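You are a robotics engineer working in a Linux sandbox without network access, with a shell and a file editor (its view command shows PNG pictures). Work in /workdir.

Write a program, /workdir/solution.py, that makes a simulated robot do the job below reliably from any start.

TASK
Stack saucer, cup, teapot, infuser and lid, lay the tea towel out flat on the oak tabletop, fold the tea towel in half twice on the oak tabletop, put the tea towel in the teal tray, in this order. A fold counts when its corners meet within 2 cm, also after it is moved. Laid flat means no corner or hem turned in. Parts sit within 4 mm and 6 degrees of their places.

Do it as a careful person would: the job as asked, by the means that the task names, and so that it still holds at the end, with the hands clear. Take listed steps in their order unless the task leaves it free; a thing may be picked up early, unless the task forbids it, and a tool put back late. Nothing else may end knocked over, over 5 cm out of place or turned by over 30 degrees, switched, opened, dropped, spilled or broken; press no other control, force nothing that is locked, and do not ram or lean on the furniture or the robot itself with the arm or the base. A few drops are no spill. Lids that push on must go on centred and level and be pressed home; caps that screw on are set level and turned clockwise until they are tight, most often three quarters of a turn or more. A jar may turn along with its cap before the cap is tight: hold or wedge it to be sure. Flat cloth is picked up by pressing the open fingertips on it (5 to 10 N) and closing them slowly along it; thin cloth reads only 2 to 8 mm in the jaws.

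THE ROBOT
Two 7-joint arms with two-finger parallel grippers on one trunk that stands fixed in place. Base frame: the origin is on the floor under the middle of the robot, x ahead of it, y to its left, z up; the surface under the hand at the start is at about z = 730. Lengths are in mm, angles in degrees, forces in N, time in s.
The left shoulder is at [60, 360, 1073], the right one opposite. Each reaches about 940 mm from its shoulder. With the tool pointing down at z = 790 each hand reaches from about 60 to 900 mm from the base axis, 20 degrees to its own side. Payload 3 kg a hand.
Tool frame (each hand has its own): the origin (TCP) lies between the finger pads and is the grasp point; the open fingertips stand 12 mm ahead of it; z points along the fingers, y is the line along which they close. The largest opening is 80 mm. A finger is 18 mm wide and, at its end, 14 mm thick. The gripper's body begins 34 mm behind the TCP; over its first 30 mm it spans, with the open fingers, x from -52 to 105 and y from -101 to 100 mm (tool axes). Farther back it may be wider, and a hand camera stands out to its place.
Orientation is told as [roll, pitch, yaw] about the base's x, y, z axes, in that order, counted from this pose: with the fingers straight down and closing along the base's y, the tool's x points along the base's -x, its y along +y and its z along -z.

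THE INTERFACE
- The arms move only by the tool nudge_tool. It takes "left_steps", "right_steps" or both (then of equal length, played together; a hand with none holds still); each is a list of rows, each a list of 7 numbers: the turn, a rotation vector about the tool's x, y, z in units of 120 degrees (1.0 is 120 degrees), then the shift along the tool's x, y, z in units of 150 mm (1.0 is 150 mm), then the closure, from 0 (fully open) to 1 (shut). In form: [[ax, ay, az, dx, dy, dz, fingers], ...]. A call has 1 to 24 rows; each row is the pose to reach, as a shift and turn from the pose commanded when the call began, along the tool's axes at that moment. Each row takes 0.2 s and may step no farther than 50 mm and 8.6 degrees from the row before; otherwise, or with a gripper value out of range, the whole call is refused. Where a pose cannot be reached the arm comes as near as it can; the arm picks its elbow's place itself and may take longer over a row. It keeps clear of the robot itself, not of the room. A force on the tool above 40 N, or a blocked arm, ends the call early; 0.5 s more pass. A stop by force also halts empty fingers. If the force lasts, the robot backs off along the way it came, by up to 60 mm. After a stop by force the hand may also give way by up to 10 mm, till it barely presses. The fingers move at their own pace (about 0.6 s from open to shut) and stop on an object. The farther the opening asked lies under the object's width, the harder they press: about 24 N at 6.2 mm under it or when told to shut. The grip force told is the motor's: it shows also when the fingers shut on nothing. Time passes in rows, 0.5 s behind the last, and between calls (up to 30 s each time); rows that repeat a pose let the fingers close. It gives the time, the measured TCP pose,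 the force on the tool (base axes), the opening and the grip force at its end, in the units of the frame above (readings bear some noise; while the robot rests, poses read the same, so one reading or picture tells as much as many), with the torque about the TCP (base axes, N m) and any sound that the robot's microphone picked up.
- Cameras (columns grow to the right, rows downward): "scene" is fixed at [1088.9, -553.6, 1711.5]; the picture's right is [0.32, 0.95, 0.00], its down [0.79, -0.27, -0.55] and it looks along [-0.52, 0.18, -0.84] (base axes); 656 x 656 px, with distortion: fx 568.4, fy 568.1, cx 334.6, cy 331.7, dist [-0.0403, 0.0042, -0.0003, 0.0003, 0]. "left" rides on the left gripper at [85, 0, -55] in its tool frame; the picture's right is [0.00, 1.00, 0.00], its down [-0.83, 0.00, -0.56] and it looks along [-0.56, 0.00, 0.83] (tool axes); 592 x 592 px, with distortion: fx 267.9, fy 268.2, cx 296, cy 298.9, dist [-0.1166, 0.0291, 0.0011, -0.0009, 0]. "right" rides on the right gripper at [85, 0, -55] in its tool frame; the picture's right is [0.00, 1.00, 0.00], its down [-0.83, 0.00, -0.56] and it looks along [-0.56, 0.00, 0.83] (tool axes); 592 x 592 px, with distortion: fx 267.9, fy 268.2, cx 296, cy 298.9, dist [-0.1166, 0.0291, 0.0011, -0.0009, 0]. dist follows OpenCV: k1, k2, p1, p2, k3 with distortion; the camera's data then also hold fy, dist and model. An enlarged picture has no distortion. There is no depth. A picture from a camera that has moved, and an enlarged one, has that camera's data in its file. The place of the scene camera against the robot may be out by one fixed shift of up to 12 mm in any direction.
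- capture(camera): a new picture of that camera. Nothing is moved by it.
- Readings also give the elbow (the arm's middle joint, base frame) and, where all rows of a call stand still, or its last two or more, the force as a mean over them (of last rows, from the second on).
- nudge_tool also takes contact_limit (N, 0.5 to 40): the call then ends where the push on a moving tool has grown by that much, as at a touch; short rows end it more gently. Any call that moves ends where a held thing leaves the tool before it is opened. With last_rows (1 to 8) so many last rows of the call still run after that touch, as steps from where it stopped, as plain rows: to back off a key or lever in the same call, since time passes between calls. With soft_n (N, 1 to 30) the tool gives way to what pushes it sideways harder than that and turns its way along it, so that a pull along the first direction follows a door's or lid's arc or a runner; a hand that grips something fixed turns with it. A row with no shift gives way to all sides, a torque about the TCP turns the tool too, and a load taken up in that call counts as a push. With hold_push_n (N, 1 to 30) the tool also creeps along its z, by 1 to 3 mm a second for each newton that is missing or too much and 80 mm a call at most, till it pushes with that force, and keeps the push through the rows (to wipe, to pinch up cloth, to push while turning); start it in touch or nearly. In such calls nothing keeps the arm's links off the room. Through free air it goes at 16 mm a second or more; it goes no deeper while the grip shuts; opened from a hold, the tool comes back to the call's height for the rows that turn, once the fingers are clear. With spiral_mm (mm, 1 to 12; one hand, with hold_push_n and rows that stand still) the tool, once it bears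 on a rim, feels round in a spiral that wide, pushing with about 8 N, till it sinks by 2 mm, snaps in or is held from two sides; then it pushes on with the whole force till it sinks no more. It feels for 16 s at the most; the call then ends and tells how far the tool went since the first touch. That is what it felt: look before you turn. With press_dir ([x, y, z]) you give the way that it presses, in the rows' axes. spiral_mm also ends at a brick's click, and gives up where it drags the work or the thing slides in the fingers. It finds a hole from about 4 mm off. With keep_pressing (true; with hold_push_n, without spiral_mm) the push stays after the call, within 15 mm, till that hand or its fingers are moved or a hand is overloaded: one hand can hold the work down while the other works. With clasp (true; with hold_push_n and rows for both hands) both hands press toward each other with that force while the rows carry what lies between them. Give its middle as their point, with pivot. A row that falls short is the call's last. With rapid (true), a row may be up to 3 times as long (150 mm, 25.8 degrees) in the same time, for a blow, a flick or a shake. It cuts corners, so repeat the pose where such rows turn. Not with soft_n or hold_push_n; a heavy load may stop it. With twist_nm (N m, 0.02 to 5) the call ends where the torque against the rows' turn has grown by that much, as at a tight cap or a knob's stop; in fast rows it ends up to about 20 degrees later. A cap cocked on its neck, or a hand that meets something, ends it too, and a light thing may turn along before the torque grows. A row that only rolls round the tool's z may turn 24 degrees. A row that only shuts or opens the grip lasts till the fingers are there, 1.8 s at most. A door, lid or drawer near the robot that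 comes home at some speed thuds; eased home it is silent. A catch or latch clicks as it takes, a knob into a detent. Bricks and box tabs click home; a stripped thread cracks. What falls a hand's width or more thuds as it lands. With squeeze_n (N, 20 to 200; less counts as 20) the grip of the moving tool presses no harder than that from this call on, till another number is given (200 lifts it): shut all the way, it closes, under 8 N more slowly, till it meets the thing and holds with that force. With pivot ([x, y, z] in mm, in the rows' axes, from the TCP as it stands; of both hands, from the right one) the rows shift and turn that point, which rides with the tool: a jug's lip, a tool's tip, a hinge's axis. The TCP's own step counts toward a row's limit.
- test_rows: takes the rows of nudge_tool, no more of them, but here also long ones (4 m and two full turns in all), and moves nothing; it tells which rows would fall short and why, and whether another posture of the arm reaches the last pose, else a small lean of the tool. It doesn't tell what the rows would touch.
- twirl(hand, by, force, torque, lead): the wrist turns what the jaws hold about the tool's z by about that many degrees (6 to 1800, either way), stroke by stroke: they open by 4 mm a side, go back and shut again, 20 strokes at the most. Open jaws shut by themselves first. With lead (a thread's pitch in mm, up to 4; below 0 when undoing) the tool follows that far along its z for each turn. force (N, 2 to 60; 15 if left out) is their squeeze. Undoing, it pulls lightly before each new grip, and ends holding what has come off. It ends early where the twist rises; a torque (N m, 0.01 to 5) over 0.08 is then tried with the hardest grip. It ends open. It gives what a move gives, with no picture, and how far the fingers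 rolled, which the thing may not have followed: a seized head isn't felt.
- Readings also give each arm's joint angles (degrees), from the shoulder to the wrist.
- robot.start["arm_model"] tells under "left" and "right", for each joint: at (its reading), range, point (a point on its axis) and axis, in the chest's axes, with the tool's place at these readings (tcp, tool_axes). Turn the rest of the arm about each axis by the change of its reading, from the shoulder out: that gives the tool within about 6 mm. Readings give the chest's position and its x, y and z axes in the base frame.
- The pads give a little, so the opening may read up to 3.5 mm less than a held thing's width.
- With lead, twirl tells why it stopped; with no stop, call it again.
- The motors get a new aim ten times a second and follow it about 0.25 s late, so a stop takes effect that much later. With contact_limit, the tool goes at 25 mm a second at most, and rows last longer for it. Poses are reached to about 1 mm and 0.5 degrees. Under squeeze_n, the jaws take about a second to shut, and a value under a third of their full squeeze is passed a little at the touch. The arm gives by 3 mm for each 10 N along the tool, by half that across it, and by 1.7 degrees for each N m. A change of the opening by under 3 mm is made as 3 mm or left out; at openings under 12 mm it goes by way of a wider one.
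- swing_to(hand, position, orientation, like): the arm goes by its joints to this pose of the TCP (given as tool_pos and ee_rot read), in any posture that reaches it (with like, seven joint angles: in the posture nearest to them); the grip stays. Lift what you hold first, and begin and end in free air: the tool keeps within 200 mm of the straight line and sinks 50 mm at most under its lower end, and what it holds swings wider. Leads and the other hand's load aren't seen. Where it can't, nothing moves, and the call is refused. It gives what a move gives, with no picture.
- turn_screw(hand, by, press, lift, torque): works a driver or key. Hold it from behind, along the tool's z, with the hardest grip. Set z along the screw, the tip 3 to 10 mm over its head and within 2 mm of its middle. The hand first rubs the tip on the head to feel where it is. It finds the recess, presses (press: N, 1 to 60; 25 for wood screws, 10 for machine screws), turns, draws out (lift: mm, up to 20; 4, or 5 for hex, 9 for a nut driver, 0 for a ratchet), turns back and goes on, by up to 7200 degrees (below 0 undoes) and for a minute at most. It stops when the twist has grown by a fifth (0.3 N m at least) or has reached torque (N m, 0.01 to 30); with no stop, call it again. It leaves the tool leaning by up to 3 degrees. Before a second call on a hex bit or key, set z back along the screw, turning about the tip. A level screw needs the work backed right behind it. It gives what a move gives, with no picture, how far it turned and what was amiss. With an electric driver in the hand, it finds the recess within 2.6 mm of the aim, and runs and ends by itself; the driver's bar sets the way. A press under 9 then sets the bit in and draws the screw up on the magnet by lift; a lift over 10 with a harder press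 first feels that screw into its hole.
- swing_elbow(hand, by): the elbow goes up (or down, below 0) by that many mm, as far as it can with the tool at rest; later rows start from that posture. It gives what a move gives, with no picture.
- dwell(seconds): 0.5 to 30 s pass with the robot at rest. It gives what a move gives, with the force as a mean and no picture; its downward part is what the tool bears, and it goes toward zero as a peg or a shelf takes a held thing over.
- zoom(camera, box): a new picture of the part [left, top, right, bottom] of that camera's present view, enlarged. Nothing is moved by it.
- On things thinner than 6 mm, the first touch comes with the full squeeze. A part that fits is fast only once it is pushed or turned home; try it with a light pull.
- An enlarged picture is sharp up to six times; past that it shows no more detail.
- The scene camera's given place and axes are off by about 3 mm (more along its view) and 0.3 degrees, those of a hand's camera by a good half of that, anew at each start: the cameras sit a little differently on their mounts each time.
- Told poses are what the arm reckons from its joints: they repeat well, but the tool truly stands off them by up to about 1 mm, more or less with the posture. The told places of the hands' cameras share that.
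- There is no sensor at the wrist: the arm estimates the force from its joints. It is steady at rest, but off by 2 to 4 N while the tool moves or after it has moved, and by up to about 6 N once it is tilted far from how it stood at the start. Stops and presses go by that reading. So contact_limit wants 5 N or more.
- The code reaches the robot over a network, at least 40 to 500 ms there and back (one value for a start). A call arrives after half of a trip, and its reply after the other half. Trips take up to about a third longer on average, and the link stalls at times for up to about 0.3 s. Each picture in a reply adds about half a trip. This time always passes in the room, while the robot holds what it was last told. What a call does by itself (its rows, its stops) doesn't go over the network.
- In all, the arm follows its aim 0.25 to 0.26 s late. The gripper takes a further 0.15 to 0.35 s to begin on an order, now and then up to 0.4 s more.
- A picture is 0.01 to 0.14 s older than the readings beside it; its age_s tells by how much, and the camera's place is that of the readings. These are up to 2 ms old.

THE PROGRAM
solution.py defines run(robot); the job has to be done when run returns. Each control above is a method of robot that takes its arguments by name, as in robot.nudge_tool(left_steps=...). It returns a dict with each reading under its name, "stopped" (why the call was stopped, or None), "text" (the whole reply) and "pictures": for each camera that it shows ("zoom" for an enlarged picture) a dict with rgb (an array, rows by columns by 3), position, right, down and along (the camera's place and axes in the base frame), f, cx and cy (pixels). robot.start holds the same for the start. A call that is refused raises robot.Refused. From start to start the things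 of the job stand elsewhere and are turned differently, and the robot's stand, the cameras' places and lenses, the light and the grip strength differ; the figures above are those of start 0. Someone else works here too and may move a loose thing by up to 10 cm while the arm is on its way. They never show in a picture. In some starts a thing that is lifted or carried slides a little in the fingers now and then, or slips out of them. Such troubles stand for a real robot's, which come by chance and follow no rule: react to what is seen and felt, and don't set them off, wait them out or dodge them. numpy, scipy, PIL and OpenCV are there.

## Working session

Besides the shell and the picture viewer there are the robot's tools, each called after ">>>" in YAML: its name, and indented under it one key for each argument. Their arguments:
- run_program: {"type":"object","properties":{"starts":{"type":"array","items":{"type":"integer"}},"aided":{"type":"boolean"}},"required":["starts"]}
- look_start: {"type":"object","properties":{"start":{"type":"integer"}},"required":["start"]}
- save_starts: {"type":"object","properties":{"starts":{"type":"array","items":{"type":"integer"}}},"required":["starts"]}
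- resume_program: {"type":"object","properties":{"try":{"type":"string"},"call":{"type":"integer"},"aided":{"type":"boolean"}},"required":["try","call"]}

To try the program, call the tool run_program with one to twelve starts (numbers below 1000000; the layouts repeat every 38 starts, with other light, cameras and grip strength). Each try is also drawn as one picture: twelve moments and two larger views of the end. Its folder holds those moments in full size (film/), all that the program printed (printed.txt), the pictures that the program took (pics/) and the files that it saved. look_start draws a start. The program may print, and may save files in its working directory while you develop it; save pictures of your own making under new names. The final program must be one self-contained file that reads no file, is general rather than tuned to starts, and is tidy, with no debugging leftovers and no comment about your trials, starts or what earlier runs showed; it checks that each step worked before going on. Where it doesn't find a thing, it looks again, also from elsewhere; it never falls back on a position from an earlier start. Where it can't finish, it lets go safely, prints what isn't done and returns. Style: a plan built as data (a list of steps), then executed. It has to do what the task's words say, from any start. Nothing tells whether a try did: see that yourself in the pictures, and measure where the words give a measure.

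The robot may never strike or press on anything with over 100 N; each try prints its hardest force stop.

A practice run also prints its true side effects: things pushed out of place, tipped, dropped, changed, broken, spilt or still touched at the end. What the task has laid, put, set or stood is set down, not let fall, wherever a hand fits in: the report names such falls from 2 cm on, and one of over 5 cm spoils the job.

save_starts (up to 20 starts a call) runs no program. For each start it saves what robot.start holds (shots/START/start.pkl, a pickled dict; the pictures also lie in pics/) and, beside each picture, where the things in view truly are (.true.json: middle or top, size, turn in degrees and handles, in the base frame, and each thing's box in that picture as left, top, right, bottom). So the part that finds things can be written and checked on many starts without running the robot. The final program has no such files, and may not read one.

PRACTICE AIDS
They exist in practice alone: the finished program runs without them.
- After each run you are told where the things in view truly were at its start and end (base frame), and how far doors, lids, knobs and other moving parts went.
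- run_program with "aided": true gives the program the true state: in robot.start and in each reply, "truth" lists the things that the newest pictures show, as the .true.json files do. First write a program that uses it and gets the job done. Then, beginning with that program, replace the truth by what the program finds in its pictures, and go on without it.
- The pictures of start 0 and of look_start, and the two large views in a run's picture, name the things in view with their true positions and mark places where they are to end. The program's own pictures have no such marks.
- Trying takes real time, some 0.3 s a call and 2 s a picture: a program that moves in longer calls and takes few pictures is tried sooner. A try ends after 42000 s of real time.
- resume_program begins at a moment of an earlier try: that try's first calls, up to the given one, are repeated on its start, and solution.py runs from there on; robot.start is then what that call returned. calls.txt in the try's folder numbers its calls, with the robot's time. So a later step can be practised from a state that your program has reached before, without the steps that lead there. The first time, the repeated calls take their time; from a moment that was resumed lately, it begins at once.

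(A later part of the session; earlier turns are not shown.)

```bash
cd /workdir; cat dev/towel.py | sed -n 1,330p
```

```text
# ---------------------------------------------------------------- finding corners in the air

DIAGONAL = 456.0


def beside(tip, toward, back, up, lean):
    return tip - bearing(toward) * back + UP * up, tool_axes(toward, lean)


def approach(hand, tip):
    """The heading along which a hand can best reach up to a point in the air."""
    swing = np.interp(norm((tip - SHOULDER[hand])[:2]), (350.0, 550.0, 650.0, 750.0), (80.0, 60.0, 42.0, 36.0))
    return azimuth(hand, tip) + (swing if hand == "right" else -swing)


def looking_poses(hand, tip):
    side = 1.0 if hand == "right" else -1.0
    return [beside(tip, approach(hand, tip) + side * swing, 215.0, 110.0, 85.0) for swing in (22.0, 0.0, -22.0)]


def reaching_poses(tip, toward):
    """Poses that bring the fingers, pointing upward, round a hanging corner from below."""
    return [beside(tip, toward, *place) for place in ((170.0, -30.0, 120.0), (15.0, -40.0, 125.0), (0.0, 20.0, 125.0))]


def legs_to_look(job, hand, tip):
    first, *rest = looking_poses(hand, tip)
    return [{hand: pose} for pose in job.rig.route(hand, job.rig.aim[hand], first, OPEN) + rest]


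def hang_up(job, holder, twist):
    """Lifts the towel clear of the table, to where the other hand can reach its lower end. Gives that place."""
    taker, options = other(holder), []
    for u, v, h in product(np.arange(-200.0, -39.0, 40.0), np.arange(-100.0, 261.0, 40.0), (300.0, 345.0, 390.0)):
        tip = job.table.at(u, v, h)
        if pointing_for_reach(holder, tip + UP * DIAGONAL)[1]:
            room = min(arm_room(job, taker, *pose) for pose in reaching_poses(tip, approach(taker, tip))[:2])
            distance = norm((tip - SHOULDER[taker])[:2])
            options.append((norm(tip - job.table.at(-100.0, -20.0, 300.0)) / 10.0 + lacking(room, 60.0, 5.0)
                            + lacking(130.0, abs(distance - 570.0), 20.0), tip))
    options.sort(key=lambda option: option[0])
    job.rig.raise_elbows(holder)
    for rank in RANKS[RANKS < len(options)]:
        tip = options[rank][1]
        toward = approach(taker, tip)
        stages = [raised(job, [holder], 300.0), {holder: (tip + UP * DIAGONAL, toward + 180.0 + twist)}]
        reaching = [{taker: pose} for pose in reaching_poses(tip, toward)]
        if job.rig.can(legs_through(job, stages) + legs_to_look(job, taker, tip) + reaching):
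            note('station', holder, rank, options[rank][0], job.table.local(tip))
            convey(job, stages)
            return tip
    raise Stuck("no place was found to hang the towel")


def find_lowest_corner(job, hand, guess):
    """Looks at the hanging towel from three sides, and again if it ends far from the guess or not plainly in a corner."""
    for last in (False, True):
        legs, views = legs_to_look(job, hand, guess), []
        if not job.rig.can(legs):
            break
        for part in (legs[:-2], legs[-2:-1], legs[-1:]):
            job.rig.play(part + [{hand: ()}])
            views.append(job.rig.capture(hand))
            note('look', 'low')
        tip, is_corner = lowest_point(views, guess)
        note('lowest', tip, 'low', is_corner, 'length', norm(tip - job.rig.aim[other(hand)][0]))
        if abs(tip[2] - guess[2]) < 110.0 and (is_corner or last):
            return tip, is_corner
        guess = at_height(guess, np.clip(tip[2] - 30.0, guess[2] + 10.0, guess[2] + 170.0))
    raise Failed("the lower end of the hanging towel was not found")


def levelling_legs(job, taker, tip, toward):
    """Legs that swing two hands from one above the other to side by side, with the tools turning downward."""
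    holder = other(taker)
    top = job.rig.aim[holder][0]
    span, legs = np.clip(norm(top - tip) - 70.0, 250.0, 370.0), []
    for share in (1 / 3, 2 / 3, 1.0):
        line = bearing(toward) * np.sin(share * np.pi / 2) + UP * np.cos(share * np.pi / 2)
        middle = at_height((top + tip) / 2, np.interp(share, (0, 1), ((top + tip)[2] / 2, tip[2] + 120.0)))
        legs.append(poses_of({taker: (middle - line * span / 2, toward), holder: (middle + line * span / 2, toward + 180.0)}))
        if share < 1.0:
            legs[-1][taker] = beside(middle - line * span / 2, toward, 0.0, 0.0, 125.0 * (1.0 - share))
    return legs


def take_lowest_corner(job, holder, twist):
    """Hangs the towel from one hand and takes its lowest corner with the other. Gives how far down that hung."""
    rig, taker = job.rig, other(holder)
    tip, is_corner = find_lowest_corner(job, taker, hang_up(job, holder, twist))
    length = norm(tip - rig.aim[holder][0])
    for swing in (0.0, 12.0, -12.0, 24.0, -24.0):
        toward = approach(taker, tip) + swing
        poses, levelling = reaching_poses(tip, toward), levelling_legs(job, taker, tip, toward)
        if min(arm_room(job, taker, *pose) for pose in poses) > 10.0 and rig.can([{taker: pose} for pose in poses] + levelling):
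            break
    else:
        raise Failed("the hand does not get to the hanging corner")
    rig.move(taker, *poses[:2])
    rig.move(taker, poses[2], (), (None, None, 0.0), step=22.0)
    note('air', swing, rig.width(taker), 'held', rig.capture(taker))
    if not job.holds(taker):
        rig.move(taker, (None, None, OPEN), *poses[1::-1], looking_poses(taker, tip)[1])
        raise Failed("the hanging corner was not gripped")
    if not rig.play(levelling, step=40.0, persist=3) or not all(map(job.holds, HANDS)):
        raise Failed("the towel slipped out of the fingers")
    note('level', 'held')
    job.cornered = job.cornered | {taker} if is_corner else job.cornered - {taker}
    return length


def hand_over(job, keeper):
    """Brings both hands close together high above the table and lets one of them go."""
    rig, hand, path = job.rig, other(keeper), ((0.0, 630.0),)
    span = np.clip(norm(rig.aim["left"][0] - rig.aim["right"][0]) - 10.0, 190.0, 250.0)
    lays = lays_over(job, np.arange(-260.0, -19.0, 40.0), np.arange(-100.0, 121.0, 40.0), np.arange(-150.0, -29.0, 20.0), 1.0)
    here = {hand: p for hand, (p, _) in rig.aim.items()}
    costs = sum(norm(p - here[hand]) for hand, (p, _) in lays.stages(span, path)[0].items()) / 30.0
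    costs += lacking(-job.table.outside(TABLE_HALF, lays.at(0.0, 0.0)), 100.0)
    try:
        lay = best_lay(job, "hand the towel over", lays, costs, span, path)
    except Stuck:
        release(job, [hand], OPEN)
        job.park(hand)
        return
    convey(job, [raised(job, HANDS, LIFT)] + lay.stages(span, path))
    rig.move(hand, (None, None, OPEN))
    p, yaw = lay.stages(510.0, path)[0][hand]
    rig.move(hand, (p, leant_for_reach(hand, p, yaw)))


# ---------------------------------------------------------------- laying the towel out

SHORT_SPAN = 295.0
LIFT = 200.0
FLAT_AT = -73.0
SPREAD = ((405.0, 425.0), (400.0, 392.0), (280.0, 320.0), (125.0, 180.0), (50.0, 108.0), (15.0, 62.0), (0.0, 40.0))


@dataclass
class Trail:
    """How two hands trail the towel on the table: how far apart they are, and their way as distances back and heights.

    hem gives how deep the cloth hangs at distances from the middle between them, and corner where the corner a
    short edge from a hand then lies, from that middle toward the hand and back.
    """
    span: float
    path: tuple
    hem: tuple
    corner: tuple


BY_DIAGONAL = Trail(450.0, ((253.0, 275.0), (245.0, 215.0), (125.0, 150.0), (0.0, 62.0)), ((109.0, 230.0), (222.0, 46.0)), (105.0, 158.0))
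BY_LONG_EDGE = Trail(350.0, ((290.0, 310.0), (282.0, 245.0), (140.0, 165.0), (0.0, 62.0)), ((200.0, 230.0), (262.0, 0.0)), (180.0, 220.0))


def pinching_cost(job, hand, points, spread):
    """A cost for how badly a hand could pinch at points that may turn out so far from these."""
    return (lacking(spare_reach(hand, at_height(points, TABLE_Z + 14.0)), spread - 15.0)
            + lacking(norm((points - SHOULDER[hand])[..., :2]), spread + 420.0, 12.0)
            + lacking(clear_of_trays(job, points), spread + 45.0, 4.0)
            + lacking(-job.table.outside(TABLE_HALF, points), spread + 15.0, 4.0)
            + lacking(clear_of_china(job, points), spread + 70.0, 6.0))


class Lays:
    """Ways for both hands to lay the towel down, moving square to the line between them with the cloth trailing.

    Each has the middle between the hands at its end, the heading from the left hand to the right one, and each
    hand's yaw against that line.
    """

    def __init__(self, *fields):
        self.fields = np.broadcast_arrays(*fields)
        self.x, self.y, self.angle, self.side, *self.grips = self.fields

    def __getitem__(self, index):
        return Lays(*(field[index] for field in self.fields))

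    def at(self, along, back, h=0.0):
        middle = np.stack([self.x, self.y, np.full_like(self.x, TABLE_Z + h)], -1)
        return middle + bearing(self.angle) * along + bearing(self.angle + 90.0 * self.side) * back

    def onward(self):
        return self.angle - 90.0 * self.side

    def stages(self, span, path):
        return [{hand: (self.at(way * span / 2, back, h), self.angle + grip)
                 for hand, way, grip in zip(HANDS, (-1, 1), self.grips)} for back, h in path]


def lays_over(job, us, vs, angles, side):
    u, v, angle = (x.ravel() for x in np.meshgrid(us, vs, angles))
    return Lays(*job.table.at(u, v).T[:2], job.table.angle + angle, side, 0.0, 0.0)


def best_lay(job, what, lays, costs, span, path, twisting=None):
    """Chooses among lays with their costs, and with yaws that twist the cloth little more than is asked by hand."""
    aim = job.rig.aim
    line = heading(aim["right"][0] - aim["left"][0])
    asked = [(twisting or {}).get(hand, 0.0) for hand in HANDS]
    reach = sum(lacking(spare_reach(hand, p), -60.0, 20.0)
                for stage in lays.stages(span, path[::3]) for hand, (p, _) in stage.items())
    best = np.argsort(costs + reach)[:120, None, None]
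    twists = np.meshgrid(*[np.arange(-90.0, 91.0, 30.0)] * 2)
    lays = Lays(*lays[best].fields[:4], *(yaw_of(aim[hand][1]) - line + x + twist for hand, x, twist in zip(HANDS, asked, twists)))
    stages = lays.stages(span, path)
    costs = costs[best] + sum((twist / 20.0) ** 2 for twist in twists) + sum(stage_cost(job, x) for x in stages) / 3
    for hand, x in zip(HANDS, asked):
        roll = wrist_roll(hand, *stages[0][hand]) - wrist_roll(hand, aim[hand][0], yaw_of(aim[hand][1]))
        costs += IMPOSSIBLE * (np.abs(roll - x) > 190.0)
    lift = raised(job, HANDS, LIFT)
    return lays[choose(job, what, costs, lambda index: legs_through(job, [lift] + lays[index].stages(span, path)))]


def hang_taut(job, lay, path, longest):
    """Lifts the towel to the start of a path and pulls it taut. Gives how far apart the hands then are."""
    span = norm(job.rig.aim["left"][0] - job.rig.aim["right"][0])
    convey(job, [raised(job, HANDS, LIFT)] + lay.stages(np.clip(span - 15.0, 190.0, longest - 85.0), path[:1]))
    return stretch(job, longest)


def across_line(pinches, line):
    """Ways to pinch, with a cost where the pleat would not run along a line."""
    return [(cost + 12.0 * np.sin(np.radians(yaw - heading(line))) ** 2, point, yaw) for cost, point, yaw in pinches]


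def take_two(job, pairs, limit=300.0):
    """Pinches the best of some pairs (cost, tip, tip) with both hands. Tells whether they got to one."""
    options = []
    for cost, *tips in pairs:
        for order in (tips, tips[::-1]):
            line = order[1].point - order[0].point
            ways = {hand: across_line(tip.pinches, line) for hand, tip in zip(HANDS, order)}
            turned = lacking(70.0, abs(wrap(heading(line) - job.table.angle + 90.0)), 4.0)
            lifted = crowding(*(arm_balls(hand, tip.point + UP * LIFT, -UP, heading(line)) for hand, tip in zip(HANDS, order)))
            options += [(cost + more + turned + lifted, poses) for more, poses in press_pairs(job, ways, NIP.gap)]
    try:
        poses = reachable(job, [option for option in options if option[0] < limit], NIP.gap)
    except Failed:
        return False
    job.respread += 1
    if not pinch(job, poses, NIP):
        raise Failed("the towel was not gripped by both hands")
    return True


def take_anywhere(job, outline):
    """Pinches the towel with one hand, at best on a square corner far from its middle."""
    ways = [(cost + abs(tip.angle - 90.0) / 6.0 + (240.0 - norm(tip.point - outline.middle)) / 4.0, point, yaw)
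            for tip in outline.tips() for cost, point, yaw in tip.pinches]
    ways += [(110.0, outline.middle, yaw) for yaw in (0.0, 60.0, 120.0)]
    if not pinch(job, reachable(job, [x for hand in HANDS for x in press_poses(job, hand, ways, NIP.gap)], NIP.gap), NIP):
        raise Failed("the towel was not gripped")


def next_corner(lays, trail, keeper, back=None):
    """Where the corner a short edge from the keeper's lies, once the towel has been trailed."""
    return lays.at(trail.corner[0] * (1.0 if keeper == "right" else -1.0), back or trail.corner[1])


def lifting_cost(job, stage):
    """The cost of a stage once the hands have risen from it with the towel."""
    return stage_cost(job, {hand: (at_height(p, TABLE_Z + LIFT), yaw) for hand, (p, yaw) in stage.items()})


def edge_cost(job, keeper, held, yaw, corner, spread):
    """The cost of pinching a corner while the keeper holds the one next to it, and of lifting both."""
    hand, line = other(keeper), heading(held - corner)
    stages = [{hand: (at_height(corner, TABLE_Z + 14.0), line + half_turn), keeper: (held, yaw)} for half_turn in (0.0, 180.0)]
    return pinching_cost(job, hand, corner, spread) + np.min([stage_cost(job, x) + lifting_cost(job, x) for x in stages], 0) / 2


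def plan_trailing(job, trail, trusted):
    """The hand that had best keep its corner, preferably a trusted one, and the ways with their costs to trail the towel.

    Which flap comes out on top changes with the keeper and with the way of trailing, so a choice that has failed is
    not made again at once.
    """
    grid = np.meshgrid(np.arange(-220.0, 161.0, 20.0), np.arange(-180.0, 141.0, 20.0), np.arange(-135.0, -44.0, 15.0), (1.0, -1.0))
    u, v, angle, side = (x.ravel() for x in grid)
    every = Lays(*job.table.at(u, v).T[:2], job.table.angle + angle, side, 0.0, 180.0)
    plans = []
    for keeper in HANDS:
        touchdown = next_corner(every, trail, keeper, trail.path[1][0] + 15.0)
        costs = lacking(np.minimum(-job.table.outside(TABLE_HALF, touchdown), clear_of_trays(job, touchdown)), 50.0, 4.0)
        costs += np.abs(angle + 90.0) / 10.0 + 60.0 * (keeper not in trusted)
        costs += 70.0 * (trail is BY_DIAGONAL and winding(keeper, side) == job.winding)
        for (back, h), along in product(trail.path, np.linspace(-230.0, 230.0, 9)):
            hem = every.at(along, back, h - min(h, np.interp(abs(along), *trail.hem)))
            costs += lacking(clear_of_china(job, hem), 45.0, 5.0)
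        best = np.argsort(costs + pinching_cost(job, other(keeper), next_corner(every, trail, keeper), 40.0))[:900]
        lays = every[best]
        stages = lays.stages(trail.span, trail.path)
        costs = costs[best] + edge_cost(job, keeper, *stages[-1][keeper], next_corner(lays, trail, keeper), 40.0)
        whole = costs + sum(stage_cost(job, stages[i]) for i in (0, 2, 3)) / 3
        best = np.argsort(whole)[:100]
        plans.append((whole.min(), keeper, lays[best], costs[best]))
    note('trail cost', [plan[0] for plan in plans], sorted(trusted), job.winding)
    return min(plans, key=lambda plan: plan[0])[1:]


def winding(keeper, side):
    return side if keeper == "left" else -side


def lay_trailing(job, trail, keeper, lays, costs):
    """Pulls the towel taut between the hands and trails what hangs below on the table. Gives the way it took."""
    lay = best_lay(job, "trail the towel", lays, costs, trail.span, trail.path)
    span = hang_taut(job, lay, trail.path, trail.span + 32.0) - 8.0
    note('crown' if trail is BY_DIAGONAL else 'longedge', 'held', keeper, lay.side)
    if span > DIAGONAL - 2.0:
        job.cornered = set(HANDS)
    convey(job, lay.stages(span, trail.path), step=30.0)
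    return lay


def lean_away(job, keeper, place):
    """Leans the keeper's tool so that its arm leaves room over a place."""
    p, axes = job.rig.aim[keeper]
    for aside in (0.5, 0.25):
        leant = leant_for_reach(keeper, p, yaw_of(axes), unit(at_height(place - p, 0.0)) * aside)
        if job.clearance(p, leant, 0.0, job.posts()) > 20.0 and job.rig.can([{keeper: (p, leant)}]):
            job.rig.move(keeper, (p, leant))
            return


def make_room(job, keeper, corner, edge):
```

```bash
cd /workdir; cat dev/towel.py | sed -n 330,620p
```

```text
def make_room(job, keeper, corner, edge):
    """Moves the keeper so that the other hand can pinch the corner an edge away, drawing that along if need be.

    Gives the corner's new place.
    """
    job.park(other(keeper))
    p, axes = job.rig.aim[keeper]
    places = Frame(p, 0.0).grid(180.0, 180.0, 20.0, 62.0)
    away = at_height(places - corner, 0.0)
    drawn = np.maximum(norm(away) - edge + 32.0, 0.0)
    corners = corner + unit(away) * drawn[..., None]
    stage = {keeper: (places, yaw_of(axes) + wrap(heading(away) - heading(p - corner)))}
    costs = edge_cost(job, keeper, *stage[keeper], corners, 20.0) + norm(places - p) / 8.0 + drawn / 5.0
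    costs += lacking(norm(away), edge - 55.0) + lacking(norm(places - p), 70.0, 5.0)
    index = choose(job, "make room at the towel's corner", costs, lambda index: legs_through(job, [candidate(index, costs.shape, stage)]))
    convey(job, [candidate(index, costs.shape, stage)], step=25.0)
    return corners[index]


def free_corners(job, held, places):
    """The corners that lie free near places, given by the lengths of their edges to a held one: (cost, edge, tip)."""
    tips, found = Outline([job.look(np.mean(list(places.values()), 0), 370.0)], job.table).tips(), []
    note('tips', [job.table.local(x) for x in places.values()], [(job.table.local(tip.point)[:2].astype(int), int(tip.angle), int(min(tip.free, 999))) for tip in tips], 'towel')
    for (edge, place), tip in product(places.items(), tips):
        off = norm(tip.point - place)
        if edge - 130.0 < norm(tip.point - held) < edge + 5.0 and off < 110.0 and abs(tip.angle - 95.0) < 28.0 and tip.free > 57.0:
            found.append((off / 5.0 + abs(tip.angle - 95.0) + lacking(tip.free, 85.0, 2.5) + (edge - TOWEL[1]) / 2.5, edge, tip))
    return sorted(found, key=lambda option: option[0])


def take_next_corner(job, keeper, places):
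    """Lets the other hand go and pinches with it a corner next to the keeper's. Gives the length of that edge."""
    hand, grip, cramped = other(keeper), NIP, False
    for _ in range(4):
        lean_away(job, keeper, places[min(places)])
        release(job, [hand] if job.rig.gap[hand] < OPEN else [])
        held = at_height(job.rig.aim[keeper][0], TABLE_Z)
        corners, options = free_corners(job, held, places), []
        if not corners:
            raise Failed("the towel's next corner did not show")
        for doubt, edge, tip in corners:
            ways = across_line(tip.pinches, tip.point - held) * bool(clear_of_trays(job, tip.point) > 0.0)
            for cost, poses in press_poses(job, hand, ways, grip.gap):
                cost += lifting_cost(job, stage_of({keeper: job.rig.aim[keeper], **poses})) / 2
                options += [(cost + doubt, poses)] * bool(cramped or cost < 110.0)
        try:
            poses = reachable(job, options, grip.gap)
        except Failed:
            _, edge, tip = corners[0]
            places, cramped = {edge: make_room(job, keeper, tip.point, edge)}, True
            continue
        _, edge, tip = min(corners, key=lambda corner: norm(corner[2].point - poses[hand][0]))
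        if pinch(job, poses, grip):
            return edge
        places, grip = {edge: tip.point}, WIDE_NIP
    raise Failed("the towel's next corner was not gripped")


def lane(job):
    """The line between the trays, as a place along the table's v, that the towel is best laid along and folded on."""
    vs = np.arange(-120.0, 120.0, 4.0)
    lines = job.table.at(np.linspace(-270.0, 120.0, 14), vs[:, None])
    room = clear_of_trays(job, lines).min(1)
    costs = lacking(room, TOWEL[1] / 2 + 45.0, 20.0) + lacking(room, TOWEL[1] / 2 + 10.0, 1.0)
    costs += creasing_cost(job, job.table.at(FLAT_AT, vs), np.full_like(vs, job.table.angle + 90.0), TOWEL[1]) / 4.0
    return vs[np.argmin(costs)]


def spread(job, keeper=None):
    """Draws the towel by the two held corners onto the table, and lets them drop just past its near edge.

    If it does not come out in its full width, a corner that was taken in the air may be twisted: it is turned.
    """
    middle = lane(job)
    lays = lays_over(job, np.arange(-342.0, -279.0, 12.0), middle + np.arange(-48.0, 25.0, 12.0), -90.0, 1.0)
    u, v, _ = job.table.local(lays.at(0.0, 0.0)).T
    costs = np.abs(u + 318.0) / 2.0 + np.abs(v - middle) / 2.0
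    costs += lacking(clear_of_trays(job, job.table.at(-100.0, v)), TOWEL[1] / 2 + 10.0, 3.0)
    for twist in (0.0, -150.0, 300.0) if keeper else (0.0,):
        lay = best_lay(job, "spread the towel", lays, costs, 235.0, SPREAD, {keeper: twist * job.winding})
        span = hang_taut(job, lay, SPREAD, SHORT_SPAN + 10.0)
        if span > SHORT_SPAN:
            raise Failed("the hands did not have a short edge of the towel")
        note('edge', 'held', keeper, twist * job.winding, [int(wrap(g)) for g in lay.grips])
        convey(job, lay.stages(span - 6.0, SPREAD), step=30.0)
        job.towel = lay.at(0.0, 200.0)
        width = scene_width(job, Frame(lay.at(0.0, 275.0), job.table.angle))
        note('share', width, 'towel')
        if width > TOWEL[1] - 35.0:
            break
        convey(job, lay.stages(span - 6.0, SPREAD[2::-1]))
        if width < 60.0:
            break
    if width <= TOWEL[1] - 35.0:
        raise Failed("the towel did not open on the table")
    job.winding = 0.0
    apart = lay.stages(span + 60.0, ((-8.0, 48.0),))
    clear = all(job.clearance(*pose, 50.0, job.posts()) > 15.0 for pose in poses_of(apart[0]).values())
    release(job, HANDS, 50.0, apart * clear)


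def slide(job, ways, shift, turned=0.0):
    """Presses on the cloth in one of some ways (a cost, the middle, the yaw) and slides it, turning as well."""
    posts, options = job.posts(), []
    for hand in HANDS:
        for cost, poses in press_poses(job, hand, ways, OPEN):
            p, axes = poses[hand]
            final = turn(UP, turned) @ axes
            if abs(wrist_roll(hand, p + shift, yaw_of(final)) - wrist_roll(hand, p, yaw_of(axes)) - turned) < 120.0:
                options.append((cost + pressing_cost(job, hand, p + shift, final, OPEN, posts), poses))
    poses = reachable(job, options, OPEN)
    (hand, (_, axes)), = poses.items()
    press(job, poses, OPEN, 6.5)
    job.rig.move(hand, (job.rig.aim[hand][0] + shift, turn(UP, turned) @ axes), (), step=13.0, swing=7.0,
                 hold_push_n=6.5, press_dir=[float(x) for x in -axes[2]])
    release(job, [hand], OPEN)


def draw_onto_table(job):
    """Draws the towel by its far end until the near end has come up over the table's edge."""
    outline = see_towel(job)
    note('laid', outline, 'towel')
    u, v, _ = job.table.local(outline.rim).T
    if u.max() < -170.0:
        raise Failed("too little of the towel lay on the table")
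    middles = [np.mean([v[band].min(), v[band].max()]) if band.any() else 0.0
               for band in (np.abs(u - u.max() + 60.0) < 30.0, np.abs(u + 240.0) < 20.0)]
    end = np.median(u[(u > u.max() - 90.0) & (np.abs(v - middles[0]) < 60.0) | (u == u.max())])
    skew = np.clip(np.degrees(np.arctan2(middles[0] - middles[1], max(end + 180.0, 150.0))), -10.0, 10.0)
    point = job.table.at(end - 20.0, middles[0])
    goal = job.table.at(FLAT_AT + TOWEL[0] / 2 - 20.0, np.clip(lane(job), middles[0] - 25.0, middles[0] + 25.0))
    note('draw', skew, job.table.local(point), job.table.local(goal))
    slide(job, [(0.0, point, job.table.angle + skew)], goal - point, -skew)
    job.towel = goal - job.table.u * 180.0


def set_down_cloth(job):
    """Opens the hands, after laying whatever cloth they hold on the free part of the table."""
    holders = sorted((hand for hand in HANDS if job.holds(hand)), key=lambda hand: spare_reach(hand, job.table.at(-100.0, 0.0, 50.0)))
    release(job, [hand for hand in HANDS if hand not in holders[-1:] and job.rig.gap[hand] < OPEN], OPEN)
    for hand in holders[-1:]:
        with suppress(Stuck):
            job.park(other(hand))
        ends = job.table.grid(200.0, 120.0, 20.0)[:, :, None]
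        yaws = yaw_of(job.rig.aim[hand][1]) + np.array([0.0, -60.0, 60.0])
        stages = [{hand: (ends + job.table.u * u + UP * h, yaws)} for u, h in ((160.0, 470.0), (150.0, 330.0), (0.0, 35.0))]
        costs = sum(stage_cost(job, stage) for stage in stages) + norm(ends - job.table.at(-150.0, -20.0)) / 5.0
        costs += lacking(clear_of_china(job, ends), 130.0) + lacking(-job.table.outside(TABLE_HALF, ends), 80.0)
        lift = raised(job, [hand], 300.0)

        def legs_of(index):
            return legs_through(job, [lift] + [candidate(index, costs.shape, stage) for stage in stages])

        with suppress(Failed):
            job.rig.play(legs_of(choose(job, "set the towel down", costs, legs_of)), step=35.0, persist=4)
        job.towel = at_height(job.rig.aim[hand][0], TABLE_Z) + job.table.u * 80.0
        release(job, [hand], OPEN)


def short_edges(outline):
    """Pairs of square corners, with costs, that lie a short edge apart on a towel that is mostly open."""
    pairs = []
    for a, b in combinations(outline.tips(), 2):
        flaws = abs(norm(a.point - b.point) - TOWEL[1]), abs(a.angle - 90.0), abs(b.angle - 90.0)
        depth = abs(np.cross(unit(a.point - b.point), outline.middle - a.point)[2])
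        if outline.area > 0.65 * TOWEL.prod() and flaws[0] < 40.0 and max(flaws[1:]) < 22.0 and depth > 145.0:
            pairs.append((sum(flaws) / 2.0, a, b))
    return pairs


def leave_diagonal(job, keeper, lays, costs):
    """From both hands on a diagonal, gets to a short edge, by way of a long one if the other corner lies covered.

    Gives the hand that still has a corner which was taken in the air, if any.
    """
    lay = lay_trailing(job, BY_DIAGONAL, keeper, lays, costs)
    job.winding = winding(keeper, lay.side)
    places = {edge: next_corner(lay, BY_DIAGONAL, hand) for edge, hand in zip(TOWEL, (other(keeper), keeper))}
    if take_next_corner(job, keeper, places) == TOWEL[1]:
        return keeper
    second, lays, costs = plan_trailing(job, BY_LONG_EDGE, {other(keeper)})
    lay = lay_trailing(job, BY_LONG_EDGE, second, lays, costs)
    take_next_corner(job, second, {TOWEL[1]: next_corner(lay, BY_LONG_EDGE, second)})
    return keeper if second == keeper else None


def take_short_edge(job):
    """From the towel in one hand or both, gets to both holding the ends of a short edge. Gives what leave_diagonal gives."""
    holder = max((hand for hand in HANDS if job.holds(hand)), key=lambda hand: hand in job.cornered)
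    for count in range(4):
        taker = other(holder)
        if job.holds(taker):
            hand_over(job, holder)
        else:
            release(job, [taker] if job.rig.gap[taker] < OPEN else [], OPEN)
            job.park(taker)
        if job.rig.twisted(taker):
            job.park(taker)
        length, holder = take_lowest_corner(job, holder, (-70.0, 0.0, 70.0)[job.rounds % 3]), taker
        if length > 410.0 - 10.0 * count:
            keeper, lays, costs = plan_trailing(job, BY_DIAGONAL, job.cornered)
            if keeper in job.cornered or count:
                return leave_diagonal(job, keeper, lays, costs)
    raise Failed("the towel did not hang open")


def far_edge(job, outline):
    """The same for the far end of a towel that is nearly flat. Spread by that end, it is turned over."""
    frame, size = outline.box(job.table.angle)
    tips = []
    for side in (-1.0, 1.0):
        point = outline.rim[np.argmin(norm(outline.rim - frame.at(size[0] / 2, side * size[1] / 2)))]
        middle = point - frame.u * 30.0 - frame.v * side * 14.0
        tips.append(Tip(point, 90.0, [(abs(skew) / 3.0, middle, frame.angle + 90.0 + skew) for skew in np.arange(-40.0, 41.0, 20.0)]))
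    nearly_flat = outline.area > 0.8 * TOWEL.prod() and size[0] > size[1] and norm(tips[0].point - tips[1].point) > 215.0
    return [(0.0, *tips)] * bool(nearly_flat)


def take_far_edge(job):
    """Pinches the far corners of a towel that is nearly flat, after sliding it nearer if they are out of reach."""
    pairs, (frame, _) = far_edge(job, job.outline), job.outline.box(job.table.angle)
    u, v, _ = job.table.local(frame.centre)
    if not pairs or u < FLAT_AT - 40.0:
        return take_two(job, pairs)
    if take_two(job, pairs, 90.0):
        return True
    job.towel = job.table.at(FLAT_AT - 65.0, np.clip(0.0, v - 25.0, v + 25.0))
    slide(job, [(x / 5.0, frame.at(x - 100.0, 0.0), frame.angle) for x in (0.0, 50.0, 100.0)], job.towel - frame.centre)
    job.outline = see_towel(job)
    return take_two(job, far_edge(job, job.outline))


def open_out(job):
    """One round of getting a short edge into the hands and spreading the towel by it."""
    job.rounds, keeper = job.rounds + 1, None
    if len(job.free_hands()) < 2:
        keeper = take_short_edge(job)
    elif not (job.respread < 2 and take_far_edge(job) or job.respread == 0 and take_two(job, short_edges(job.outline))):
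        job.respread = 0
        take_anywhere(job, job.outline)
        keeper = take_short_edge(job)
    spread(job, keeper)
    draw_onto_table(job)


def stroke_out(job, corner, inward, depth):
    """Strokes a corner that is turned up so far outward with shut fingers, and presses it down."""
    start, stroke = corner + inward * (2.0 * depth + 35.0), -inward * (depth + 35.0)
    posts, ways = job.posts(), [(0.0, start, heading(inward) + yaw) for yaw in (0.0, 90.0)]
    poses = reachable(job, [(cost + pressing_cost(job, hand, poses[hand][0] + stroke, poses[hand][1], 0.0, posts), poses)
                            for hand in HANDS for cost, poses in press_poses(job, hand, ways, 0.0)], 0.0)
    (hand, (p, _)), = poses.items()
    touch_down(job, poses, 0.0)
    job.rig.move(hand, (p + UP * 3.5,), (p + UP * 3.5 + stroke,), step=10.0)
    bear(job, poses, 9.0)
    release(job, [hand], 0.0)


def lies_flat(job, strokes=2):
    """Looks from right above and tells whether the towel lies flat on the tabletop, after stroking out small flaws at corners."""
    job.outline = see_towel(job, closely=True)
    frame, size = job.outline.box(job.table.angle)
    (corners, deepest), blunt = job.outline.dents(frame, size), job.outline.bluntness(frame, size)
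    note('flat', job.table.local(frame.centre), frame.angle - job.table.angle, size, corners, deepest, blunt, 'towel')
    on_top = job.table.outside(TABLE_HALF, job.outline.rim).max() < 6.0 and clear_of_trays(job, job.outline.rim).min() > -6.0
    if not on_top or np.any(size < TOWEL - 6.0) or corners.max() > 40.0:
        return False
    flaws = np.flatnonzero((blunt > 12.0) | (corners > 18.0))
    if not (strokes and len(flaws)):
        return not len(flaws) and deepest < 13.0
    for i in flaws:
        signs = np.array(list(product((-1.0, 1.0), repeat=2))[i])
        with suppress(Stuck):
            stroke_out(job, frame.at(*signs * size / 2), unit(frame.centre - frame.at(*signs)), corners[i] + 3.0); miss(job, 'stroked')
    return lies_flat(job, strokes - 1)


def lay_flat(job):
    """Opens the towel out once, from however it lies or hangs, and checks it."""
    stuck = sum(isinstance(failure, Stuck) for failure in job.failures[-2:]) == 2
    if stuck or len(job.failures) > 3 or job.crease is not None:
        job.crease = None
        set_down_cloth(job)
    if len(job.free_hands()) == 2:
        job.failures.clear()
        release(job, [hand for hand in HANDS if job.rig.gap[hand] < OPEN], OPEN)
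        job.outline = job.outline or see_towel(job)
    open_out(job)
    if not lies_flat(job):
        raise Failed("a corner or hem of the towel is turned in")
```

```bash
cd /workdir; sed -n 1,60p dev/b078/fold.py; grep -n "def fold(" -A32 dev/b078/fold.py; cat dev/dbg.py; cat /tmp/mine.py
```

```text
# ---------------------------------------------------------------- folding

INSET = 21.0
TILT = 35.0
SCOOP_IN = 6.0
INTO_TRAY = ((160.0, 120.0), (85.0, 125.0), (18.0, 100.0), (-43.0, 55.0), (-39.0, 28.0))
PACKET = TOWEL / 2
HEADINGS = np.arange(-180.0, 180.0, 15.0)


def fold_path(low, brush):
    """The crease's way down, as distances from its end and heights. The hems first brush the table, then trail."""
    return ((low + brush + 30.0, low + 30.0), (low + brush + 10.0, low + 7.0), (low + 10.0, low - 12.0),
            (0.45 * low, 0.6 * low), (0.0, 27.0), (-45.0, 35.0))


@dataclass
class Fold:
    """How a fold is made: the grip and how far in from each end, the way down, the size that it gives, and the pull."""
    grip: Grip
    insets: tuple
    path: tuple
    size: np.ndarray
    pull: float


FIRST_FOLD = Fold(ONE_LAYER, (INSET, INSET), fold_path(194.0, 55.0), TOWEL / (2, 1) + 4.0, 0.0)
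SECOND_FOLD = Fold(TWO_LAYERS, (INSET + 6.0, INSET - 4.0), fold_path(120.0, 85.0), PACKET[::-1] + 4.0, 3.0)


def off_free_table(job, points, margin):
    """A cost for cloth that lies at these points, near a tray or the table's edge."""
    room = np.minimum(clear_of_trays(job, points), -job.table.outside(TABLE_HALF, points))
    return lacking(room, margin, 3.0) + lacking(job.tray.outside(TRAY_HALF, points), 2.0 * margin, 5.0)


def piece_cost(job, middles, angles, size):
    """The same for whole rectangles of this size, with their first side along the headings."""
    return np.max([off_free_table(job, middles + bearing(angles) * u * size[0] + bearing(angles + 90.0) * v * size[1], 16.0)
                   for u, v in product((-0.5, 0.0, 0.5), repeat=2)], 0)


def creasing_cost(job, middles, angles, length):
    """How badly the hands, back to back, could pinch the ends of lines of this length."""
    costs = []
    for line in (angles, angles + 180.0):
        half, places = bearing(line) * (length / 2 - INSET), at_height(middles, TABLE_Z + 22.0)
        stage = {"left": (places - half, line), "right": (places + half, line + 180.0)}
        costs.append(stage_cost(job, stage, 300.0) + sum(chatter_cost(hand, p - half * side / 3) for side, (hand, (p, _)) in zip((1, -1), stage.items())))
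    return np.minimum(*costs)


def move_folded(job, frame, goal):
    """Slides the folded towel by its middle from one frame to another, and looks at it there."""
    turned = wrap(goal.angle - frame.angle)
    slide(job, [(0.0, frame.centre, frame.angle + yaw) for yaw in (0.0, 90.0)], goal.centre - frame.centre, turned)
    job.towel, job.crease = goal.centre, job.crease + turned
    job.outline = see_towel(job, closely=True); miss(job, 'slid')
145:def fold(job, angle, way, outlook):
146-    """Folds the towel on the middle line that runs about along a heading, and checks the outline that this gives.
147-
148-    A pleat that has not taken every layer is smoothed out and made again with a harder push.
149-    """
150-    grip = way.grip
151-    for push in grip.push + np.array([0.0, 3.0, 6.0]):
152-        frame, size = job.outline.box(angle)
153-        places = (size[0] / 2 - np.array(way.insets)) * (-1.0, 1.0)
154-        ends = [frame.at(u, job.outline.edges_across(frame, u * 0.8).mean()) for u in places]
155-        note('ends', [job.table.local(e) for e in ends], 'towel')
156-        poses = reachable(job, line_options(job, ends, grip.gap), grip.gap)
157-        job.go(above(poses, grip.gap))
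158-        try:
159-            lay, tilt = plan_fold(job, way.size[0], way.path, outlook, TILT)
160-        except Stuck:
161-            lay, tilt = plan_fold(job, way.size[0], way.path, outlook, TILT / 3)
162-        if pinch(job, poses, replace(grip, push=push)):
163-            break
164-        miss(job, 'thin')
165-        release(job, HANDS, grip.narrow)
166-        press(job, poses, grip.narrow, push, grip.gap + 6.0)
167-        release(job, HANDS, grip.gap + 6.0)
168-        job.outline = see_towel(job, closely=True); miss(job, 'smoothed')
169-    else:
170-        raise Failed("the towel's middle line was not gripped")
171-    miss(job, 'pinched', heading(poses["right"][0] - poses["left"][0]) - 90.0 * lay.side)
172-    job.crease = float(lay.onward())
173-    lay_fold(job, lay, tilt, way)
174-    job.towel = lay.at(0.0, way.size[0] / 2 - 16.0)
175-    job.outline = see_towel(job, closely=True)
176-    check_fold(job, way.size)
177-


# ---- development only
import os, pickle, re, sys
START = int(re.search(r'start(\d+)', os.getcwd()).group(1)) if re.search(r'start(\d+)', os.getcwd()) else -1
LOG = open('log.txt', 'a', buffering=1) if START >= 0 else sys.stdout
TRUTH = {}
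JOB = []
NCALL = [0]
def log(*a): print(*a, file=LOG)
def r1(v): return np.round(np.asarray(v, float), 1).tolist()
STD = ('time_s', 'left_', 'right_', 'chest', 'left joints', 'right joints')
_call = Rig.call
def _logged(self, control, **kw):
    t = time.time()
    if not TRUTH:
        for th in self.robot.start.get('truth') or []: TRUTH[th['name']] = th
    rep = _call(self, control, **kw); NCALL[0] += 1
    for th in rep.get('truth') or []: TRUTH[th['name']] = th
    s = '#%d %s' % (NCALL[0], control)
    if control in ('nudge_tool', 'swing_to', 'dwell'):
        for h in HANDS:
            if h+'_steps' in kw or kw.get('hand') == h:
                s += ' %s[%d] %s %s F%s w%.1f/%.0f' % (h[0].upper(), len(kw.get(h+'_steps', [])), rep[h+'_tool_pos'], rep[h+'_ee_rot'], rep.get(h+'_mean force', rep[h+'_wrist_force']), rep[h+'_width'], rep[h+'_finger_force'])
                if len(kw.get(h+'_steps', [])) > 6 or control == 'swing_to': s += ' q' + str(np.round(rep[h+'_joint angles']).astype(int).tolist()).replace(' ', '')
        s += ' t=%s' % rep['time_s']
    else: s += ' %s' % kw.get('camera', '')
    if control == 'test_rows' and not any('would fall' in k for k in rep): return rep
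    if control in ('capture', 'zoom'):
        pic = list(rep['pictures'].values())[0]
        os.makedirs('shots', exist_ok=True)
        cv2.imwrite('shots/%03d.png' % NCALL[0], np.asarray(pic['rgb'])[..., ::-1])
        pickle.dump(dict(pic={k: v for k, v in pic.items() if k != 'rgb'}, truth=dict(TRUTH), camera=kw['camera'], control=control,
                         cast=self.cast.get(kw['camera']), reading={k: v for k, v in self.reading.items() if k not in ('pictures', 'text', 'truth', 'arm_model')}), open('shots/%03d.pkl' % NCALL[0], 'wb'))
    extra = [l for l in rep.get('text', '').split('\n') if l and not l.startswith(STD)] if control not in ('capture', 'zoom') else []
    log(s, 'real=%.0f' % (time.time()-t), ('STOP ' + str(rep['stopped'])) if rep.get('stopped') else '', *[e for e in extra if e != rep.get('stopped')])
    return rep
Rig.call = _logged
def truth(rig, name):
    if not TRUTH:
        for th in rig.robot.start.get('truth') or []: TRUTH[th['name']] = th
    return TRUTH[name]
def corners(rig, say=True):
    t = truth(rig, 'tea towel'); C = np.array(t['own_corners'])
    if say: log('   towel', C.astype(int).tolist(), t['lies_open'], t['top_z'], 'sides', [int(norm(C[i]-C[(i+1) % 4])) for i in range(4)])
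    return C

NAMES = dict(saucer='blue-rimmed saucer', cup='wide teacup', teapot='little teapot', infuser='tea infuser', lid='teapot lid')
def fmt(a):
    if isinstance(a, Part):
        t = TRUTH.get(NAMES[a.name])
        if not t: return a.name
        c = np.array(t['centre'], float)-(14*bearing(t['yaw']) if a is CUP else 0)
        return '%s[true %s y%d t%d]' % (a.name, r1(c), t['yaw'], t['tilt'])
    if isinstance(a, Placing): return 'foot%s tilt%s h%.0f' % (r1(a.foot), r1(np.degrees(a.axis[:2])), a.handle)
    if isinstance(a, Frame): return 'frame%s %.1f' % (r1(a.centre[:2]), a.angle)
    if isinstance(a, View): return ''
    if isinstance(a, Outline): return 'outline(%.0f%% sure %.2f)' % (a.area/TOWEL.prod()*100, a.sure.mean())
    if isinstance(a, str) and a == 'towel':
        t = TRUTH.get('tea towel')
        if not t or not JOB or not JOB[0].table: return a
        return 'TRUE%s %s' % (str([np.round(JOB[0].table.local(c)).astype(int).tolist() for c in t['own_corners']]).replace(' ', ''), t['lies_open'])
    if isinstance(a, str) and a == 'low' and 'tea towel' in TRUTH:
        C = np.array(TRUTH['tea towel']['own_corners']); i = np.argsort(C[:, 2]); return 'LOW%d%s next+%d' % (i[0], str(C[i[0]].astype(int).tolist()).replace(' ', ''), C[i[1], 2] - C[i[0], 2])
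    if isinstance(a, str) and a == 'held' and 'tea towel' in TRUTH:
        C = np.array(TRUTH['tea towel']['own_corners']); rig = JOB[0].rig
        return ' '.join('%s:c%d@%d' % (h[0], np.argmin(norm(C - rig.pose(h)[0])), norm(C - rig.pose(h)[0]).min()) for h in HANDS) + ' sides' + str([int(norm(C[i] - C[(i + 1) % 4])) for i in range(4)]).replace(' ', '')
    if isinstance(a, (float, np.floating)): return '%.2f' % a
    if isinstance(a, np.ndarray): return str(r1(a))
    if isinstance(a, (tuple, list)): return '(' + ' '.join(fmt(x) for x in a) + ')'
    return str(a)
def note(*a): log('   >', *[fmt(x) for x in a])
import glob,re,sys,numpy as np,ast
for f in sorted(sum([glob.glob('/workdir/runs/%s_*/log.txt'%r) for r in sys.argv[1:]],[])):
    L=open(f).read().split('\n'); cur=None
    for l in L:
        if '> STEP' in l:
            if cur and 'pre' in cur: print(f.split('/')[3][:12], cur.get('pre'), cur.get('slip',''), cur.get('w',''), cur.get('end',''), cur.get('fail',''))
            cur={} if 'half again' in l else None
        if cur is None: continue
        m=re.search(r'TRUE(\[\[.*?\]\])',l)
        if m:
            C=np.array(ast.literal_eval(m.group(1)),float)
            if '> ends' in l:
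                E=np.array([ast.literal_eval(x) for x in re.findall(r'\[[-\d., ]+\]',l.split('TRUE')[0])])
                u=(E[0]-E[1]); u[2]=0; u/=np.linalg.norm(u); u*=np.sign(u@(E.mean(0)-C.mean(0))); v=np.cross([0,0,1],u)
                o=[0,1,3,2] if C[:2,2].sum()>C[2:,2].sum() else [3,2,0,1]
                v*=np.sign(v@(C[o[1]]-C[o[0]])); C0=C[o]; U=C0@u; V=C0@v
                h=min(E,key=lambda e:e@u)
                cur.update(o=o,u=u,v=v,V=V); cur['pre']='du %3d %3d dv %3d %3d span %d %d in %2d bias %2d z %d %d'%(U[0]-U[2],U[1]-U[3],V[0]-V[2],V[1]-V[3],V[1]-V[0],V[3]-V[2],h@u-U[:2].mean(),h@v-V[:2].mean(),C0[0,2],C0[1,2])
            if ('> pinch' in l or '> pleat' in l) and 'o' in cur:
                D=(C[cur['o']]@cur['v']-cur['V'])*(1,-1,1,-1); cur['slip']='g %2d %2d slip %3d %3d'%(D[0],D[1],D[0]-D[2],D[1]-D[3])
        m=re.search(r'MISS pinched.* w (\[.*?\])',l)
        if m: cur['w']=m.group(1)
        m=re.search(r'MISS fold.*max (\d+)',l)
        if m: cur['end']='END '+m.group(1)
        if 'FAILED' in l: cur['fail']=l.split('again')[1][:28]
```

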